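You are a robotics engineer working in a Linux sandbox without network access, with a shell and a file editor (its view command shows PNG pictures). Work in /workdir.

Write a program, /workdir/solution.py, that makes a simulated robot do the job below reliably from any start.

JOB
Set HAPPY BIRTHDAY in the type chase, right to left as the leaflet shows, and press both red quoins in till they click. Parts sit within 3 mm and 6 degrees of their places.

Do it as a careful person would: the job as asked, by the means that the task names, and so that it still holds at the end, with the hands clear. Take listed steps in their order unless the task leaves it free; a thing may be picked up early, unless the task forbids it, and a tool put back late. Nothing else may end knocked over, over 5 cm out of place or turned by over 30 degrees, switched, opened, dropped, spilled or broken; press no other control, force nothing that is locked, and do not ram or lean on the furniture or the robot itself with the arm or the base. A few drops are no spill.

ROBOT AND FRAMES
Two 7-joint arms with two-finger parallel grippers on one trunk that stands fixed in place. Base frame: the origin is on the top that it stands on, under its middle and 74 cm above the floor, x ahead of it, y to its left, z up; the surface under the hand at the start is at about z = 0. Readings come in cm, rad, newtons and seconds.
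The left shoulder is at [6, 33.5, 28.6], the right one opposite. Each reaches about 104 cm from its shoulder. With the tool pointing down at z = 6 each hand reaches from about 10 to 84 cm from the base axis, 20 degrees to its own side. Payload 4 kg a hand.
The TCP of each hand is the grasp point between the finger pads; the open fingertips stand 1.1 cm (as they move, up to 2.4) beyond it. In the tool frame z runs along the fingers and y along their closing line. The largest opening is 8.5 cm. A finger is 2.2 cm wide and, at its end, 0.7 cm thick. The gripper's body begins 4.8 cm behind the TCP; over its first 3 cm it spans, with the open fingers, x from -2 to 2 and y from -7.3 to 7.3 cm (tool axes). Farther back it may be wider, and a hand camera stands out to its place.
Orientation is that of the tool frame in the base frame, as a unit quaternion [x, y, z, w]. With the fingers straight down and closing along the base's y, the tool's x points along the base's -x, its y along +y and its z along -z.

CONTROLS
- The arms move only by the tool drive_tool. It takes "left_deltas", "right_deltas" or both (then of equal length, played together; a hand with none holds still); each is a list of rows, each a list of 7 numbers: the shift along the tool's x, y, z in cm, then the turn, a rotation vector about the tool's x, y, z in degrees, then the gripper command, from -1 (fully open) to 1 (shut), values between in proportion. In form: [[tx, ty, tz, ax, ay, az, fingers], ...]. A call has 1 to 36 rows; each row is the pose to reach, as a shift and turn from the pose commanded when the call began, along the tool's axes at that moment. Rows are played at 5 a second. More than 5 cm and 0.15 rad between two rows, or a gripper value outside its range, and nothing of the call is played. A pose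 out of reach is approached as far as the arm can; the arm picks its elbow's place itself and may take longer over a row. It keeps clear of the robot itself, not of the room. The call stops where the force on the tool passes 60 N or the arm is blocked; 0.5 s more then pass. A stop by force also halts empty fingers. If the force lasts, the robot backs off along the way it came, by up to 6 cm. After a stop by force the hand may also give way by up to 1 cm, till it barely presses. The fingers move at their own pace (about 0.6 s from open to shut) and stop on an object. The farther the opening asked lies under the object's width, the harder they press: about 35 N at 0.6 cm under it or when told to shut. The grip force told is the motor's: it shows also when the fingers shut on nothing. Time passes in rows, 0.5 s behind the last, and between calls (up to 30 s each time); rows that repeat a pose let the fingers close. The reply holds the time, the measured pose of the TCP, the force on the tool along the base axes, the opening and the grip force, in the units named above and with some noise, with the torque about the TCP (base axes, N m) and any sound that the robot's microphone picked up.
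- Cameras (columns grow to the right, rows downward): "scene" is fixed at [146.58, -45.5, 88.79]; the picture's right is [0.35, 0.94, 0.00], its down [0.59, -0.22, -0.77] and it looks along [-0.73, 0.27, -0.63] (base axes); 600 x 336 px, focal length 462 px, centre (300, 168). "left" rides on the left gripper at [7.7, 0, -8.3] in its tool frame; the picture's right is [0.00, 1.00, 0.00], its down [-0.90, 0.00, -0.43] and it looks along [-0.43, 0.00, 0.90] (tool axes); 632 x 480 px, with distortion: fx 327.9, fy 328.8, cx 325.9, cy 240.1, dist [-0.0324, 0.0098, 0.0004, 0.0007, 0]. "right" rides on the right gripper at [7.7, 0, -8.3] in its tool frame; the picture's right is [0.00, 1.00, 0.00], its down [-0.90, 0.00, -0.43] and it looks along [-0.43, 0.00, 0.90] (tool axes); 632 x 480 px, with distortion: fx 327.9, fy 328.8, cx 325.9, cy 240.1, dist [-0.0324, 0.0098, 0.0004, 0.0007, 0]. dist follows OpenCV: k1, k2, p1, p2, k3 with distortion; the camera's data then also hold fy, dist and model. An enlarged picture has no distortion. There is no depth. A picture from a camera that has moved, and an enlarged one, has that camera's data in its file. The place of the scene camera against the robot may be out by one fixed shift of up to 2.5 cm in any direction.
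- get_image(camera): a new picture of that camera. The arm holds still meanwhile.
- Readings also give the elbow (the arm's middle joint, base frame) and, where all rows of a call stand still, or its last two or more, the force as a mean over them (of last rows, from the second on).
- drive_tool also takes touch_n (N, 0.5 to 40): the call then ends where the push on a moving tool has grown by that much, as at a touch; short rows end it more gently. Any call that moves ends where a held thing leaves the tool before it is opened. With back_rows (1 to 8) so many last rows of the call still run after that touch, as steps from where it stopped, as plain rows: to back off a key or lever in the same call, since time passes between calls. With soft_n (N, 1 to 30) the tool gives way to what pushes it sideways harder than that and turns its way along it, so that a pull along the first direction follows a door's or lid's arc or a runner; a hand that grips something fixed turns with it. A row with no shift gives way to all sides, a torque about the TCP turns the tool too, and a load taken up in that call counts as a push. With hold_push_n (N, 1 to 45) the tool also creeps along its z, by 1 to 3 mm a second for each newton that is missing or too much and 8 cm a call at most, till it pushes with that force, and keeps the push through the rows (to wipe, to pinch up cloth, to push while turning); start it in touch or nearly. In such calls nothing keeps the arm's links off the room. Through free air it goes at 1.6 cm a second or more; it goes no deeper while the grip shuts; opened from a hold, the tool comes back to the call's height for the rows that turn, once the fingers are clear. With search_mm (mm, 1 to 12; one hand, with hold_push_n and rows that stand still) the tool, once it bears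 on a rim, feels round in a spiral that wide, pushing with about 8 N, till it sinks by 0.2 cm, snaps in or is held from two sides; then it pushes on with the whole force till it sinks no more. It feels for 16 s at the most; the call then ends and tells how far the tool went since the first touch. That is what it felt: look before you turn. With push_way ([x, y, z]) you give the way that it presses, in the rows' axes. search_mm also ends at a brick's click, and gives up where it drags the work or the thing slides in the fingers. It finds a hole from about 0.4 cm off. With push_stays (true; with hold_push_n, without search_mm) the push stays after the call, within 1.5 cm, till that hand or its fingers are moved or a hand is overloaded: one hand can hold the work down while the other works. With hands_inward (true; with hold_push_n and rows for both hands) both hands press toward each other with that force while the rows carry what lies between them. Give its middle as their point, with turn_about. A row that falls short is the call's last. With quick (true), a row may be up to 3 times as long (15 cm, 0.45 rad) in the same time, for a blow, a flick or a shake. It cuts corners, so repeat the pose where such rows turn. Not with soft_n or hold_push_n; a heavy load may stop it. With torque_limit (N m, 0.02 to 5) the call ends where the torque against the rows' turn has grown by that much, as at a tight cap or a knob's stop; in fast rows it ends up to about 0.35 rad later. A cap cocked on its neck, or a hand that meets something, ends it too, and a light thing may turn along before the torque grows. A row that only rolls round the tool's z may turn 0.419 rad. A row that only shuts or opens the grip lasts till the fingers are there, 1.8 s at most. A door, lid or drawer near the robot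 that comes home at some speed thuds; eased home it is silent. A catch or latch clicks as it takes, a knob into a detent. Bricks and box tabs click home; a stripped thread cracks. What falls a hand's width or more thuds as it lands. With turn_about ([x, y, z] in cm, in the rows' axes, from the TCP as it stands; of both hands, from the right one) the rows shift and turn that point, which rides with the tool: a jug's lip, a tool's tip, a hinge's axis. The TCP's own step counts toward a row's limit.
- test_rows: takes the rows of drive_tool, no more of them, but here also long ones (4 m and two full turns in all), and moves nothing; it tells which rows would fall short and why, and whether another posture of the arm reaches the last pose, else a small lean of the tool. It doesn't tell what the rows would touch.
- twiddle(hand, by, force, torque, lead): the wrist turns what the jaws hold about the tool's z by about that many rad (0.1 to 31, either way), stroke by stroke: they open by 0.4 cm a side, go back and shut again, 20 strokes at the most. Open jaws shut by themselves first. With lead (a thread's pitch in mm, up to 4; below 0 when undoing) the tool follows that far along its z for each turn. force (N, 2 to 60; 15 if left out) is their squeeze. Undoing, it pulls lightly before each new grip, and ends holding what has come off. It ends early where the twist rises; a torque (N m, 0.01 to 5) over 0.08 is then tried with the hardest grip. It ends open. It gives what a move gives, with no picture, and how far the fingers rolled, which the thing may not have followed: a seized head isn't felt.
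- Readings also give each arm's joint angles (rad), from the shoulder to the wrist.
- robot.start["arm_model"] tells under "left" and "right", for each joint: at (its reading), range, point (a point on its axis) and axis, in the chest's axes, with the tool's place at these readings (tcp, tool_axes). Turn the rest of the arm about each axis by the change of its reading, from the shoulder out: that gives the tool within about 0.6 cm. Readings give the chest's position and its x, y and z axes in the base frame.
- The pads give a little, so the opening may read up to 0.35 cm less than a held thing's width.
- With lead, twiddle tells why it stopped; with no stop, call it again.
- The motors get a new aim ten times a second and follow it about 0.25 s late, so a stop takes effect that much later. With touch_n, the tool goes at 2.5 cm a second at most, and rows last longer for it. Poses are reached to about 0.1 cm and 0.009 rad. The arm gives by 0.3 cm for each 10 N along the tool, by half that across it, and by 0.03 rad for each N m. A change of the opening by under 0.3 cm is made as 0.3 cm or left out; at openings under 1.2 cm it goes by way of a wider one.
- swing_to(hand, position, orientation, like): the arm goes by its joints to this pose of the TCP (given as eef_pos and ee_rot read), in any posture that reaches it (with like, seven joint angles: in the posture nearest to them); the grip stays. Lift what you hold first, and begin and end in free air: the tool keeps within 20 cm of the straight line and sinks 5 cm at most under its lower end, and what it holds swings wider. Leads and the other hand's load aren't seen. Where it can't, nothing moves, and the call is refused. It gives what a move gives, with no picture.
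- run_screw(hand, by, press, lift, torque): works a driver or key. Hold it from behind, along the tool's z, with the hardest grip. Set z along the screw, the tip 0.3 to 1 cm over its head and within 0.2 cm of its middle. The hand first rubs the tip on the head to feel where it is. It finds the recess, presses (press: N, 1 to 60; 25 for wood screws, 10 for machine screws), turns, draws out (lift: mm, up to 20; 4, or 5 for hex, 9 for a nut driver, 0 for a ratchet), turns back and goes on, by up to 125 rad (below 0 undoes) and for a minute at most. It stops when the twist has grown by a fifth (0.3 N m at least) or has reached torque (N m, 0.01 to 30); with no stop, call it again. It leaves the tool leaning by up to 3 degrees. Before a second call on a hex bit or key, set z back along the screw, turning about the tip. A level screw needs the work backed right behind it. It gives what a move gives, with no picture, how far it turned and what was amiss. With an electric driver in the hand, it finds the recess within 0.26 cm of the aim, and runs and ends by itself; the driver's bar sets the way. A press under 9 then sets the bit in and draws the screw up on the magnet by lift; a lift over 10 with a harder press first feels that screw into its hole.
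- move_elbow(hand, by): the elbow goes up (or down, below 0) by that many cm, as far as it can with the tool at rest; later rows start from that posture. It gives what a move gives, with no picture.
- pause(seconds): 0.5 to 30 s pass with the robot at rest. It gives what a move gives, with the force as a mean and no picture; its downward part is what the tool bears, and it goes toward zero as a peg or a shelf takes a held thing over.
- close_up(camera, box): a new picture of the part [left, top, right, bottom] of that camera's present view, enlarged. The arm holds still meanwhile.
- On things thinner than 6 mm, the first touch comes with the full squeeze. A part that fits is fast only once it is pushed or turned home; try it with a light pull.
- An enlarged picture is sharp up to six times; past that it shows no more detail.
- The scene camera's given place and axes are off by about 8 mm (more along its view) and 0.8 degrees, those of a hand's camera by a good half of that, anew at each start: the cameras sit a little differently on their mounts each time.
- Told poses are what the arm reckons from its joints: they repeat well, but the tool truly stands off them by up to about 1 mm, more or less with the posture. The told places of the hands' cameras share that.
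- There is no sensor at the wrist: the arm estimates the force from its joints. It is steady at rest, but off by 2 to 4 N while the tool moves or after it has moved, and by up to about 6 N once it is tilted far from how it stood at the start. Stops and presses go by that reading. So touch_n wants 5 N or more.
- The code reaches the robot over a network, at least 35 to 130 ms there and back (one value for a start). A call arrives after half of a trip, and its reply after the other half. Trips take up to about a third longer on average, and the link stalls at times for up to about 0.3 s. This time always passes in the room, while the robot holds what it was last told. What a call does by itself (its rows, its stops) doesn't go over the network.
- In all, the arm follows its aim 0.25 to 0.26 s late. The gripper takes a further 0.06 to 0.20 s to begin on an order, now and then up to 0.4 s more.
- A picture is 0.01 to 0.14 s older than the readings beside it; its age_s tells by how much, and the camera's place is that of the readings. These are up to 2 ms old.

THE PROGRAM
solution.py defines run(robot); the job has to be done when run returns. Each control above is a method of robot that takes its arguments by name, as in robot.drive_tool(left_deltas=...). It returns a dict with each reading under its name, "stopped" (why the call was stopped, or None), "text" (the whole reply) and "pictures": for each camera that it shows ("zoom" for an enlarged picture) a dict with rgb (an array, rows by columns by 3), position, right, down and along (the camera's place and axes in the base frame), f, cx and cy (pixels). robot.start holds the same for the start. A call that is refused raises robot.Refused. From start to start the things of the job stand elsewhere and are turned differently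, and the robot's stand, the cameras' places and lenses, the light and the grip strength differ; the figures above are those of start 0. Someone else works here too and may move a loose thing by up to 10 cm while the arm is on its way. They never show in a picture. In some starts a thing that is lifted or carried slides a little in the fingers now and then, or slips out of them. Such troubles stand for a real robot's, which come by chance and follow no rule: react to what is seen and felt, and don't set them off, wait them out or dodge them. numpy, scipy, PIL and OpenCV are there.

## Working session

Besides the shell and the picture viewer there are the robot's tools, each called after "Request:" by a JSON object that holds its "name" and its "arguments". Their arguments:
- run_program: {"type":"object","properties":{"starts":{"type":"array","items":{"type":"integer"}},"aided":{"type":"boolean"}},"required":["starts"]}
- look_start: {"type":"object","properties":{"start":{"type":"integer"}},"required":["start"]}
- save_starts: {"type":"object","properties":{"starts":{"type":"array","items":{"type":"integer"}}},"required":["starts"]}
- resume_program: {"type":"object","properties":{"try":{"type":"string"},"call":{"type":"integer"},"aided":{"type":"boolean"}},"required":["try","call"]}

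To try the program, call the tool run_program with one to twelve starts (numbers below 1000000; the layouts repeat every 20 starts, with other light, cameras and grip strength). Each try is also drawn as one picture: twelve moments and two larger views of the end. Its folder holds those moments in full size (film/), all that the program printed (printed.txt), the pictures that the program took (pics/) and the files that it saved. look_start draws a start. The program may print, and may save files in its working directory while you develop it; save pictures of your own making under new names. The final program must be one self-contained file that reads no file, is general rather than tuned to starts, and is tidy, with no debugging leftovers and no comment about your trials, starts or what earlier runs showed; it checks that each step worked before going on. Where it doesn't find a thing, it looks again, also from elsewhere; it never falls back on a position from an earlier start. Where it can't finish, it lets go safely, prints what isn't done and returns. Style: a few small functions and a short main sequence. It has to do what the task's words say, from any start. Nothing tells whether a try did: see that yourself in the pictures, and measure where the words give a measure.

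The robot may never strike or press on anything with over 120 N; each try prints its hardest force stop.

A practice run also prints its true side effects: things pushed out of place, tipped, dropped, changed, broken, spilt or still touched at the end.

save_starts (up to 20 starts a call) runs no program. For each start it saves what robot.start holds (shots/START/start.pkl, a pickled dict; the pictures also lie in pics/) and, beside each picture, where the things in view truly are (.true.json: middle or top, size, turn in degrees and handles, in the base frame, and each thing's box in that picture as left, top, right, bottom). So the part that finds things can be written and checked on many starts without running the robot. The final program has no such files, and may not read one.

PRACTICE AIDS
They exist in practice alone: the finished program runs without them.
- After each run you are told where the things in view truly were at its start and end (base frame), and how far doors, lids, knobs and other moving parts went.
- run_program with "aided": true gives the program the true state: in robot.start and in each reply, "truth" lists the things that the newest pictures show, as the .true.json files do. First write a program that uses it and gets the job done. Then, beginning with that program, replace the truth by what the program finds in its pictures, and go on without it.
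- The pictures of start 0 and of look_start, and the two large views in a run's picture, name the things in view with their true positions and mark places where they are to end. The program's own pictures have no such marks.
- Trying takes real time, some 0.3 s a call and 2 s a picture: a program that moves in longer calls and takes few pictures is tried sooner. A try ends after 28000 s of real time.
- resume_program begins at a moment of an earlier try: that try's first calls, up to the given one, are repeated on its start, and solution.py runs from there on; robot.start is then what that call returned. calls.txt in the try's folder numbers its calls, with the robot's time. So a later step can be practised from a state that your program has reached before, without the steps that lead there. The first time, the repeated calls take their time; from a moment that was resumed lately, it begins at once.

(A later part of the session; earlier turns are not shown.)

```bash
cd /workdir && f=runs/015_start20/printed.txt; grep -v "drive r\|swing r\|read_block\|drive l" $f | cut -c1-200 | head -150
```

```text
[   0    0.0     0] > survey 
[  11    9.5     8]     swing l [33.  20.  33.5] err [-0.03  0.   -0.01] q [ 0.24  0.31 -0.04  1.51 -0.17  1.78  2.77] gap 8.51 F [ 4.2 -1.8 -2.2]
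[  25   16.0    16]     swing l [55.  20.  33.5] err [0.07 0.02 0.02] q [ 0.24  0.48 -0.03  1.14  0.01  1.52  2.77] gap 8.51 F [-0.4 -0.2 -0.4]
[  28   16.0    18] < survey None chase [54. -6.  0.] leaflet [56.   25.5   0.03] table [ -8. -42.] [118.   42.5]
A[ 59.45 -15.83 124.32]b0.0m0.03
B[  77.71  -12.84 -167.6 ]b0.0m0.09
D[  16.03   -0.76 -175.01]b0.0m0.04
E[ 70.71 -11.72   2.67]b0.0m0.07
H[  56.81    9.98 -163.77]b0.0m0.04
H[ 52.04 -16.94 104.65]b0.0m0.19
I[ 34.3  -15.7  114.01]b0.0m0.03
N[ 25.1  -11.97 179.21]b0.0m0.04
None[41.91 -4.    0.  ]b0.0m1.00
P[ 49.93   5.59 -24.49]b0.0m0.04
P[62.6   4.74 54.11]b0.0m0.05
R[  89.99   -6.26 -123.17]b0.0m0.14
T[ 39.93 -22.79 -16.19]b0.0m0.02
Y[27.83  8.61 33.51]b0.0m0.03
Y[75.79  8.22 81.73]b0.0m0.07
Y[77.53  8.33 81.47]b0.0m0.04
quoin[ 75.92 -29.62 117.88]b0.0m0.08
quoin[70.17  0.97 11.69]b0.0m0.07
quoin[71.63  1.19 10.88]b0.0m0.07
[  28   16.0    18] > bring  0
[  28   16.0    18] > approach  H [58.7 -3.2  0. ]
[  28   16.0    18] > calibrate  left
[  28   16.0    18] > aim_camera  [49. -6.] 18 (left) [ 0.  -0.3  0.3] (0 0.30)
[  28   16.0    18] > park  right
[  30   21.5    21]     swing l [52.02 -6.   10.09] err [-0.02  0.01 -0.05] q [ 0.68  0.88 -0.05  1.16  0.04  1.1   2.42] gap 8.51 F [ 1.2 -0.2  0.6]
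[  31   21.5    21] > aim_camera  [58. -6.] 18 (left) [ 0.  -0.3  0.3] (0 0.30)
[  32   23.3    22]     swing l [60.89 -5.11 10.09] err [ 0.    0.06 -0.05] q [ 0.61  1.05  0.01  0.79 -0.01  1.3   2.24] gap 8.51 F [ 1.1 -0.9 -0.7]
[  33   23.3    22] > aim_camera  [59. -6.] 18 (left) [3.14 2.84 3.44] (0 0.30)
[  34   31.6    26]     swing l [56.11 -5.11 10.09] err [-0.01  0.02 -0.01] q [ 0.65  0.94  0.01  1.03 -0.01  1.17 -0.34] gap 8.51 F [ 0.9  0.6 -0.9]
[  35   31.6    27] > aim_camera  [50. -6.] 18 (left) [3.14 2.84 3.44] (0 0.30)
[  36   33.4    27]     swing l [47.11 -5.11 10.09] err [-0.06 -0.02  0.05] q [ 0.75  0.78  0.01  1.37 -0.01  0.99 -0.44] gap 8.51 F [ 2.3 -0.7 -0.4]
[  37   33.4    28] < calibrate None [54.88 -6.02 -0.  ] [ 0.09  0.03 -0.17] [ 0.05  0.22 -0.26]
[  38   42.6    32]     swing l [57.12 10.07  8.33] err [-0.01  0.02  0.  ] q [ 0.39  0.81 -0.06  1.38  0.06  0.95  2.4 ] gap 8.51 F [ 1.6 -0.8 -2.1]
[  41   43.8    34] < approach (G(left tw180 ln0 sh0.33 pl1.1 direct) H[  56.91   10.28 -163.72]b0.0m0.05) 
[  46   50.8    38] > set_part  G(left tw180 ln0 sh0.33 pl1.1 direct) 0 H 4.71
[  47   60.2    46]     swing l [59.26 -3.22  9.13] err [ 0.   -0.03 -0.03] q [ 0.6   0.99  0.02  0.96 -0.02  1.19 -0.58] gap 2.39 F [ 0.8 -0.1  0.1]
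[  48   60.2    46] < measure_chase None [54.89 -6.01] -0.08
[  53   69.0    53] < close_up_to_line 4.90 nominal 4.71
[  56   71.1    55]   verify H[59.56 -3.27 -0.06]b0.8m0.06 [-0.24 -0.06  0.  ]
[  56   71.1    55] < set_part None ends [3.75 8.08]
[  56   71.1    55] > bring  0
[  56   71.1    55] > approach  A [57.66 -3.21 -0.  ]
[  56   71.1    55] > calibrate  right
[  56   71.1    55] > aim_camera  [49.89 -6.  ] 18 (right) [-0.  -0.3  0.3] (0 0.30)
[  56   71.1    55] > park  left
[  57   81.1    59]     swing l [38. 28. 44.] err [-0.02  0.02  0.02] q [ 0.1   0.03 -0.06  1.41  0.01  1.71  2.58] gap 3.36 F [ 1.6  0.4 -1.5]
[  59   84.1    61] > aim_camera  [58.89 -6.01] 18 (right) [-0.  -0.3  0.3] (0 0.30)
[  61   85.9    62] > aim_camera  [59.89 -6.01] 18 (right) [3.14 2.84 3.44] (0 0.30)
[  63   95.0    67] > aim_camera  [50.89 -6.  ] 18 (right) [3.14 2.84 3.44] (0 0.30)
[  65   96.7    68] < calibrate None [55.1  -6.07  0.  ] [-0.12  0.64 -0.54] [-0.9  -0.18  0.42]
[  69  104.9    73] < approach (G(right tw180 ln0 sh0.23 pl1.1 direct) A[ 60.68 -16.12 123.99]b0.0m0.04) 
[  74  111.7    77] > set_part  G(right tw180 ln0 sh0.23 pl1.1 direct) 0 A 2.77
[  76  119.3    84] < measure_chase None [55.1  -6.08] -0.01
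[  81  127.3    90] < close_up_to_line 2.58 nominal 2.77
[  84  129.5    92]   verify A[57.85 -3.36  0.75]b0.8m0.07 [ 0.17 -0.08  0.01]
[  84  129.5    92] < set_part None ends [1.73 8.08]
[  84  129.5    92] > bring  0
[  84  129.5    92] > approach  P [56.03 -3.28 -0.  ]
[  88  133.2    95] < approach (G(right tw180 ln0 sh0.43 pl1.1 direct) P[ 50.25   5.78 -24.32]b0.0m0.03) 
[  93  139.7    98] > set_part  G(right tw180 ln0 sh0.43 pl1.1 direct) 0 P 0.93
[  95  142.2   101] < measure_chase None [55.08 -6.07] 0.03
[ 100  150.0   107] < close_up_to_line 0.92 nominal 0.93
[ 103  152.2   109]   verify P[55.98 -3.33  1.41]b0.8m0.07 [-0.02 -0.06  0.02]
[ 103  152.2   109] < set_part None ends [0.08 8.08]
[ 103  152.2   109] > bring  0
[ 103  152.2   109] > approach  P [54.36 -3.27  0.  ]
[ 108  156.7   113] < approach (G(right tw180 ln0 sh0.43 pl1.1 direct) P[64.11  4.92 53.9 ]b0.0m0.04) 
[ 113  163.6   116] > set_part  G(right tw180 ln0 sh0.43 pl1.1 direct) 0 P -0.72
[ 115  167.0   120] < measure_chase None [55.12 -6.07] -0.02
[ 120  174.8   127] < close_up_to_line -0.82 nominal -0.72
[ 123  177.0   128]   verify P[54.36 -3.32  0.6 ]b0.8m0.09 [ 0.06 -0.04  0.01]
[ 123  177.0   128] < set_part None ends [-1.58  8.08]
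[ 123  177.0   128] > bring  0
[ 123  177.0   128] > approach  Y [52.61 -3.27 -0.  ]
[ 127  180.2   131] < approach (G(right tw180 ln0 sh0.28 pl1.1 direct) Y[29.29  8.37 33.66]b0.0m0.03) 
[ 132  187.0   134] > set_part  G(right tw180 ln0 sh0.28 pl1.1 direct) 0 Y -2.51
[ 134  189.0   137] < measure_chase None [55.06 -6.09] 0.01
[ 139  197.1   144] < close_up_to_line -2.50 nominal -2.51
[ 142  199.2   146]   verify Y[52.53 -3.34  0.07]b0.8m0.07 [-0.03 -0.05  0.  ]
[ 142  199.2   146] < set_part None ends [-3.5   8.08]
[ 142  199.2   146] > bring  0
[ 142  199.2   146] > approach  quoin [50.58 -3.29  0.  ]
TROUBLE [ 75.92 -29.62   2.06]
[ 147  205.0   150] > approach  quoin [50.58 -3.29  0.  ]
[ 150  208.5   153] < approach (G(right tw180 ln15 sh0.00 pl1.2 fetch) quoin[72.13  1.23 11.44]b0.0m0.02) 
[ 155  215.0   157] > put_down  G(right tw180 ln15 sh0.00 pl1.2 fetch) quoin[72.13  1.23 11.44]b0.0m0.02 [50.58 -3.29  0.  ]
[ 160  222.6   162] > approach  quoin [50.58 -3.29  0.  ]
[ 164  225.7   165] < approach (G(right tw180 ln0 sh0.25 pl1.1 direct) quoin[ 66.09 -18.04  11.79]b0.0m0.06) 
[ 169  232.3   168] > set_part  G(right tw180 ln0 sh0.25 pl1.1 direct) 0 quoin -4.48
[ 171  234.6   171] < measure_chase None [55.1  -6.06] 0.02
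[ 176  243.2   178] < close_up_to_line -4.32 nominal -4.48
[ 186  253.0   188] < set_part None ends [-5.32  8.08]
[ 186  253.0   188] > press_quoin  0 0
[ 195  261.8   195]   TEXT drive_tool ['heard: snap']
[ 196  263.2   197] > bring  1
[ 196  263.2   197] > aim_camera  [ 75.92 -29.62   2.06] 20
[ 199  267.5   200] > approach  B [62.3  -8.86  0.  ]
[ 203  271.1   203] < approach (G(right tw0 ln15 sh0.00 pl1.2 fetch) B[  79.65  -13.16 -167.36]b0.0m0.05) 
[ 208  277.6   206] > put_down  G(right tw0 ln15 sh0.00 pl1.2 fetch) B[  79.65  -13.16 -167.36]b0.0m0.05 [62.3  -8.86  0.  ]
[ 213  285.0   211] > approach  B [62.3  -8.86  0.  ]
[ 217  288.3   214] < approach (G(right tw0 ln0 sh-0.37 pl1.1 direct) B[  70.1   -18.01 -167.11]b0.0m0.05) 
[ 222  295.0   217] > set_part  G(right tw0 ln0 sh-0.37 pl1.1 direct) 1 B 7.20
[ 224  303.6   224] < measure_chase None [55.11 -6.09] 0.03
[ 229  311.3   230] < close_up_to_line 7.08 nominal 7.20
[ 232  313.4   232]   verify B[62.32 -8.92 -0.7 ]b0.8m0.07 [ 0.12 -0.03 -0.01]
[ 232  313.4   232] < set_part None ends [-5.32  6.33]
[ 232  313.4   232] > bring  1
[ 232  313.4   232] > approach  I [60.94 -8.88  0.  ]
[ 236  319.0   235] < approach (G(right tw180 ln0 sh0.75 pl1.1 direct) I[ 35.66 -16.12 113.47]b0.0m0.05) 
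[ 241  326.1   239] > set_part  G(right tw180 ln0 sh0.75 pl1.1 direct) 1 I 5.82
[ 243  332.3   244] < measure_chase None [55.12 -6.11] 0.02
[ 248  339.9   250] < close_up_to_line 5.64 nominal 5.82
[ 251  342.1   252]   verify I[60.96 -8.81  0.29]b0.8m0.15 [0.2 0.1 0. ]
[ 251  342.1   252] < set_part None ends [-5.32  5.34]
[ 251  342.1   252] > bring  1
[ 251  342.1   252] > aim_camera  [ 70.69 -42.77   0.  ] 20
[ 255  349.9   256] > aim_camera  [ 54. -14.] 34
[ 257  353.2   258] > aim_camera  [54.  4.] 34
[ 259  355.3   260] > aim_camera  [ 72. -14.] 34
[ 262  357.9   262] > aim_camera  [72.  4.] 34
[ 265  360.9   264] > approach  R [59.55 -8.9   0.  ]
[ 269  375.2   271] < approach (G(right tw0 ln52 sh0.00 pl1.2 fetch) R[  92.48   -6.5  -127.89]b0.0m0.04) 
[ 274  381.8   275] > put_down  G(right tw0 ln52 sh0.00 pl1.2 fetch) R[  92.48   -6.5  -127.89]b0.0m0.04 [59.55 -8.9   0.  ]
[ 280  394.6   286] > approach  R [59.55 -8.9   0.  ]
[ 285  402.5   291] < approach (G(right tw0 ln0 sh-0.36 pl1.1 direct) R[  70.1   -17.96 -151.1 ]b0.0m0.04) 
[ 290  409.0   294] > set_part  G(right tw0 ln0 sh-0.36 pl1.1 direct) 1 R 4.43
[ 292  416.7   301] < measure_chase None [55.13 -6.08] 0.06
[ 297  424.6   307] < close_up_to_line 4.28 nominal 4.43
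[ 300  427.0   309]   verify R[59.55 -8.92  0.09]b0.8m0.08 [ 0.13 -0.04  0.  ]
[ 300  427.0   309] < set_part None ends [-5.32  3.52]
[ 300  427.0   309] > bring  1
[ 300  427.0   309] > approach  T [57.83 -8.88  0.  ]
[ 304  430.9   312] < approach (G(right tw0 ln0 sh-0.41 pl1.1 direct) T[ 41.33 -23.37 -16.71]b0.0m0.04) 
[ 309  437.4   315] > set_part  G(right tw0 ln0 sh-0.41 pl1.1 direct) 1 T 2.69
[ 311  440.1   318] < measure_chase None [55.11 -6.08] 0.03
[ 316  448.4   324] < close_up_to_line 2.76 nominal 2.69
[ 319  450.6   326]   verify T[57.79 -8.94  0.48]b0.8m0.15 [-0.08 -0.06  0.01]
[ 319  450.6   326] < set_part None ends [-5.32  1.83]
[ 319  450.6   326] > bring  1
[ 319  450.6   326] > approach  H [56.04 -8.88  0.  ]
[ 323  455.7   329] < approach (G(right tw180 ln0 sh0.33 pl1.1 direct) H[ 53.73 -17.46 104.47]b0.0m0.05) 
[ 328  462.3   332] > set_part  G(right tw180 ln0 sh0.33 pl1.1 direct) 1 H 0.93
[ 330  468.8   338] < measure_chase None [55.11 -6.08] 0.03
[ 335  476.7   344] < close_up_to_line 0.86 nominal 0.93
[ 338  479.0   346]   verify H[55.97 -8.9   0.12]b0.8m0.06 [-0.01 -0.02  0.  ]
[ 338  479.0   346] < set_part None ends [-5.32 -0.07]
```

```bash
cd /workdir && f=runs/015_start20/printed.txt; awk '/> set_part.*quoin/{p=1} /> bring/{p=0} p' $f | cut -c1-170 | grep -v read_block | head -64; ls runs/015_start20/pics/*.png | tail -3
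```

```text
[ 169  232.3   168] > set_part  G(right tw180 ln0 sh0.25 pl1.1 direct) 0 quoin -4.48
[ 170  234.6   170]     swing r [50.33 -3.29  9.13] err [-0.03  0.03  0.06] q [ 0.59  0.74  0.01  1.49 -0.01  0.91 -0.58] gap 2.39 F [-0.5 -0.4 -1.2]
[ 171  234.6   171] < measure_chase None [55.1  -6.06] 0.02
[ 172  235.9   172]     drive r [49.64 -3.26  6.83] at [-0.03  0.01  0.04] F [-0.6 -0.2 -0.1] gap 2.39  
[ 173  238.4   174]     drive r [49.64 -3.26  4.73] at [0.04 0.01 0.64] F [ 0.2 -0.1  1.1] gap 2.39 TOUCH t6
[ 174  239.2   174]     drive r [49.68 -3.25  5.52] at [ 0.    0.01 -0.08] F [ 0.   0.7 -0.2] gap 2.39  
[ 175  240.0   175]     drive r [49.68 -3.24  5.59] at [ 0.01  0.   -0.04] F [ 0.   1.1 -0.5] gap 2.39  
[ 176  243.2   178]     drive r [50.96 -3.24  5.59] at [-0.43 -0.   -0.09] F [-2.4 -0.8 -0.7] gap 2.39 TOUCH t6
[ 176  243.2   178] < close_up_to_line -4.32 nominal -4.48
[ 177  244.0   179]     drive r [50.47 -3.26  5.83] at [0.02 0.03 0.01] F [-0.8 -1.2 -0.5] gap 2.39  
[ 178  244.8   180]     drive r [50.45 -3.29  5.63] at [ 0.03  0.05 -0.04] F [-0.5  0.3 -0.7] gap 2.39  
[ 179  246.2   181]     drive r [50.45 -3.29  3.83] at [-0.01  0.05  1.38] F [-1.4  0.2 -1.1] gap 2.39 TOUCH t6
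[ 180  247.0   182]     drive r [50.45 -3.29  5.83] at [0.04 0.05 0.1 ] F [-1.   0.2 -1.4] gap 2.39  
[ 181  247.8   183]     drive r [50.4  -3.26  5.83] at [0.05 0.02 0.04] F [-1.1  0.2 -1.5] gap 2.39  
[ 182  248.5   184]     drive r [50.35 -3.28  5.63] at [-0.    0.03  0.02] F [-0.1  0.3 -1.2] gap 2.39  
[ 183  250.6   186]     drive r [50.35 -3.28  3.83] at [0.01 0.03 0.64] F [-0.1 -0.2  0.5] gap 2.39 TOUCH t6
[ 184  251.8   187]     drive r [50.35 -3.28  4.47] at [ 0.01  0.03 -0.  ] F [ 0.3 -0.4 -0.2] gap 3.4  
[ 185  253.0   187]     drive r [50.35 -3.28  9.27] at [0.02 0.04 0.04] F [ 0.4 -0.6 -0.1] gap 3.4  
[ 186  253.0   188] < set_part None ends [-5.32  8.08]
[ 186  253.0   188] > press_quoin  0 0
[ 187  254.3   188]     drive r [50.35 -3.28  9.27] at [ 0.01  0.05 -0.  ] F [ 0.4 -0.5 -0.1] gap 0.0  
[ 188  255.2   189]     drive r [50.48 -3.26  6.3 ] at [ 0.05 -0.03  0.03] F [ 0.9 -0.1 -1.8] gap 0.0  
[ 189  257.1   190]     drive r [50.48 -3.26  4.7 ] at [0.03 0.   0.69] F [-0.1 -0.3  0.7] gap 0.0 TOUCH t6
[ 190  257.9   191]     drive r [50.48 -3.26  5.14] at [0.04 0.01 0.25] F [-0.9 -0.7  3.4] gap 0.0  
[ 191  258.7   192]     drive r [50.48 -3.26  4.89] at [0.05 0.03 0.49] F [-2.5 -1.8  9. ] gap 0.0  
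[ 192  259.5   193]     drive r [50.48 -3.26  4.64] at [0.05 0.05 0.73] F [-3.7 -2.6 12.6] gap 0.0  
[ 193  260.2   193]     drive r [50.48 -3.26  4.39] at [0.07 0.04 0.97] F [-5.2 -4.  18. ] gap 0.0  
[ 194  261.0   194]     drive r [50.48 -3.26  4.14] at [0.08 0.04 1.21] F [-6.3 -4.6 21.4] gap 0.0  
[ 195  261.8   195]   TEXT drive_tool ['heard: snap']
[ 195  261.8   195]     drive r [50.48 -3.26  3.89] at [0.1  0.06 1.43] F [-7.5 -4.8 24.3] gap 0.0  
[ 196  263.2   197]     drive r [50.48 -3.26 10.1 ] at [ 0.04  0.01 -0.03] F [ 0.9 -1.2 -0.6] gap 0.0  
[ 432  607.0   436] > set_part  G(right tw180 ln0 sh0.25 pl1.1 direct) 1 quoin -6.88
[ 433  609.9   439]     swing r [47.97 -8.88  9.13] err [-0.04  0.08  0.06] q [ 0.51  0.66 -0.02  1.68  0.02  0.81 -0.53] gap 2.39 F [ 0.3 -0.6 -1.1]
[ 434  609.9   439] < measure_chase None [55.13 -6.09] 0.02
[ 435  610.9   440]     drive r [47.24 -8.9   6.83] at [-0.02 -0.01 -0.01] F [-0.4 -0.4  0.2] gap 2.39  
[ 436  613.4   442]     drive r [47.24 -8.9   4.73] at [0.03 0.04 0.63] F [-1.  -0.3  0.5] gap 2.39 TOUCH t6
[ 437  614.2   442]     drive r [47.27 -8.86  5.51] at [-0.02 -0.02 -0.04] F [-0.2 -1.8 -0.3] gap 2.39  
[ 438  614.9   443]     drive r [47.25 -8.88  5.62] at [ 0.02  0.03 -0.05] F [-0.6 -0.7 -0.6] gap 2.39  
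[ 439  618.3   446]     drive r [48.6  -8.88  5.62] at [-0.28  0.03 -0.06] F [-4.9  0.1  1.2] gap 2.39  t6
[ 439  618.3   446] < close_up_to_line -6.56 nominal -6.88
[ 440  619.1   447]     drive r [48.26 -8.9   5.83] at [-0.08  0.01 -0.01] F [-2.6  0.4 -0.1] gap 2.39  
[ 441  619.9   448]     drive r [48.34 -8.9   5.63] at [-0.13  0.01 -0.05] F [-2.9 -0.5  0.3] gap 2.39  
[ 442  621.4   450]     drive r [48.34 -8.9   3.83] at [-0.14  0.05  1.49] F [-2.9 -1.9  0.3] gap 2.39 TOUCH t6
[ 443  622.1   451]     drive r [48.34 -8.9   5.83] at [-0.12  0.03 -0.06] F [-3.6 -0.4 -1.7] gap 2.39  
[ 444  622.9   452]     drive r [48.19 -8.9   5.83] at [-0.02  0.03 -0.04] F [-1.9 -0.5 -1.9] gap 2.39  
[ 445  623.7   453]     drive r [48.21 -8.92  5.63] at [-0.02  0.04 -0.08] F [-2.3 -0.8 -0.8] gap 2.39  
[ 446  625.2   454]     drive r [48.21 -8.92  3.83] at [-0.04  0.04  1.47] F [-1.6  0.3  1.1] gap 2.39 TOUCH t6
[ 447  626.0   455]     drive r [48.21 -8.92  5.83] at [-0.04  0.01 -0.09] F [-2.   1.2 -1.4] gap 2.39  
[ 448  626.8   456]     drive r [48.33 -8.9   5.83] at [-0.11 -0.02  0.01] F [-2.5  0.8 -1.1] gap 2.39  
[ 449  627.5   457]     drive r [48.44 -8.87  5.63] at [-0.16  0.02 -0.05] F [-3.7 -0.3 -1.4] gap 2.39  
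[ 450  628.9   459]     drive r [48.44 -8.87  3.83] at [-0.18 -0.01  1.51] F [-3.5 -0.2  0.6] gap 2.39 TOUCH t6
[ 451  629.7   459]     drive r [48.44 -8.87  5.83] at [-0.17  0.02 -0.08] F [-3.8 -0.6 -0.9] gap 2.39  
[ 452  630.5   460]     drive r [48.26 -8.82  5.83] at [-0.05 -0.05 -0.01] F [-2.3 -0.5 -0.5] gap 2.39  
[ 453  631.3   461]     drive r [48.31 -8.76  5.63] at [-0.06 -0.07 -0.01] F [-3.  -1.  -0.6] gap 2.39  
[ 454  632.6   463]     drive r [48.31 -8.76  3.83] at [-0.12 -0.02  1.47] F [-3.2 -0.5 -0.4] gap 2.39 TOUCH t6
[ 455  633.4   464]     drive r [48.31 -8.76  5.83] at [-0.08 -0.02 -0.03] F [-3.3 -0.2 -1. ] gap 2.39  
[ 456  634.1   465]     drive r [48.19 -8.82  5.83] at [ 0.    0.05 -0.06] F [-2.5 -0.4 -1. ] gap 2.39  
[ 457  634.9   466]     drive r [48.19 -8.86  5.63] at [ 0.    0.01 -0.05] F [-1.7  0.6  0.2] gap 2.39  
[ 458  636.4   467]     drive r [48.19 -8.86  3.83] at [-0.05  0.01  1.43] F [-1.3 -0.2  0.5] gap 2.39 TOUCH t6
[ 459  637.2   468]     drive r [48.19 -8.86  5.83] at [-0.03 -0.02 -0.07] F [-1.4  0.5  0.3] gap 2.39  
[ 460  638.0   469]     drive r [48.33 -8.82  5.83] at [-0.08  0.03 -0.01] F [-3.1 -0.7  0. ] gap 2.39  
[ 461  638.7   470]     drive r [48.41 -8.84  5.63] at [-0.14  0.06 -0.06] F [-3.5 -0.5 -0.6] gap 2.39  
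[ 462  640.2   472]     drive r [48.41 -8.84  3.83] at [-0.18  0.08  1.43] F [-3.4 -0.8  1.1] gap 2.39 TOUCH t6
[ 463  641.0   473]     drive r [48.41 -8.84  5.83] at [-0.14  0.05 -0.08] F [-2.8 -0.4 -0.6] gap 2.39  
runs/015_start20/pics/469_right.png
runs/015_start20/pics/477_right.png
runs/015_start20/pics/517_right.png
```

```bash
cd /workdir && ls runs/015_start20/pics/*.png | tail -12 | tr '\n' ' '; python3 - <<'E'
import cv2,glob,numpy as np
fs=sorted(glob.glob('/workdir/runs/015_start20/pics/*_right.png'))[-5:]
ims=[cv2.resize(cv2.imread(f)[170:350,210:450],None,fx=2.6,fy=2.6,interpolation=cv2.INTER_CUBIC) for f in fs[-3:]]
ims2=[cv2.resize(cv2.imread(f'/workdir/runs/012_start20/pics/{n}_zoom.png'),(624,468)) for n in(109,113,133)]
cv2.imwrite('/workdir/view/a.png',np.vstack([np.hstack(ims),np.hstack(ims2)]))
E
```

```text
runs/015_start20/pics/397_right.png runs/015_start20/pics/400_right.png runs/015_start20/pics/408_right.png runs/015_start20/pics/417_right.png runs/015_start20/pics/420_right.png runs/015_start20/pics/434_right.png runs/015_start20/pics/443_right.png runs/015_start20/pics/451_right.png runs/015_start20/pics/454_right.png runs/015_start20/pics/469_right.png runs/015_start20/pics/477_right.png runs/015_start20/pics/517_right.png 
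```

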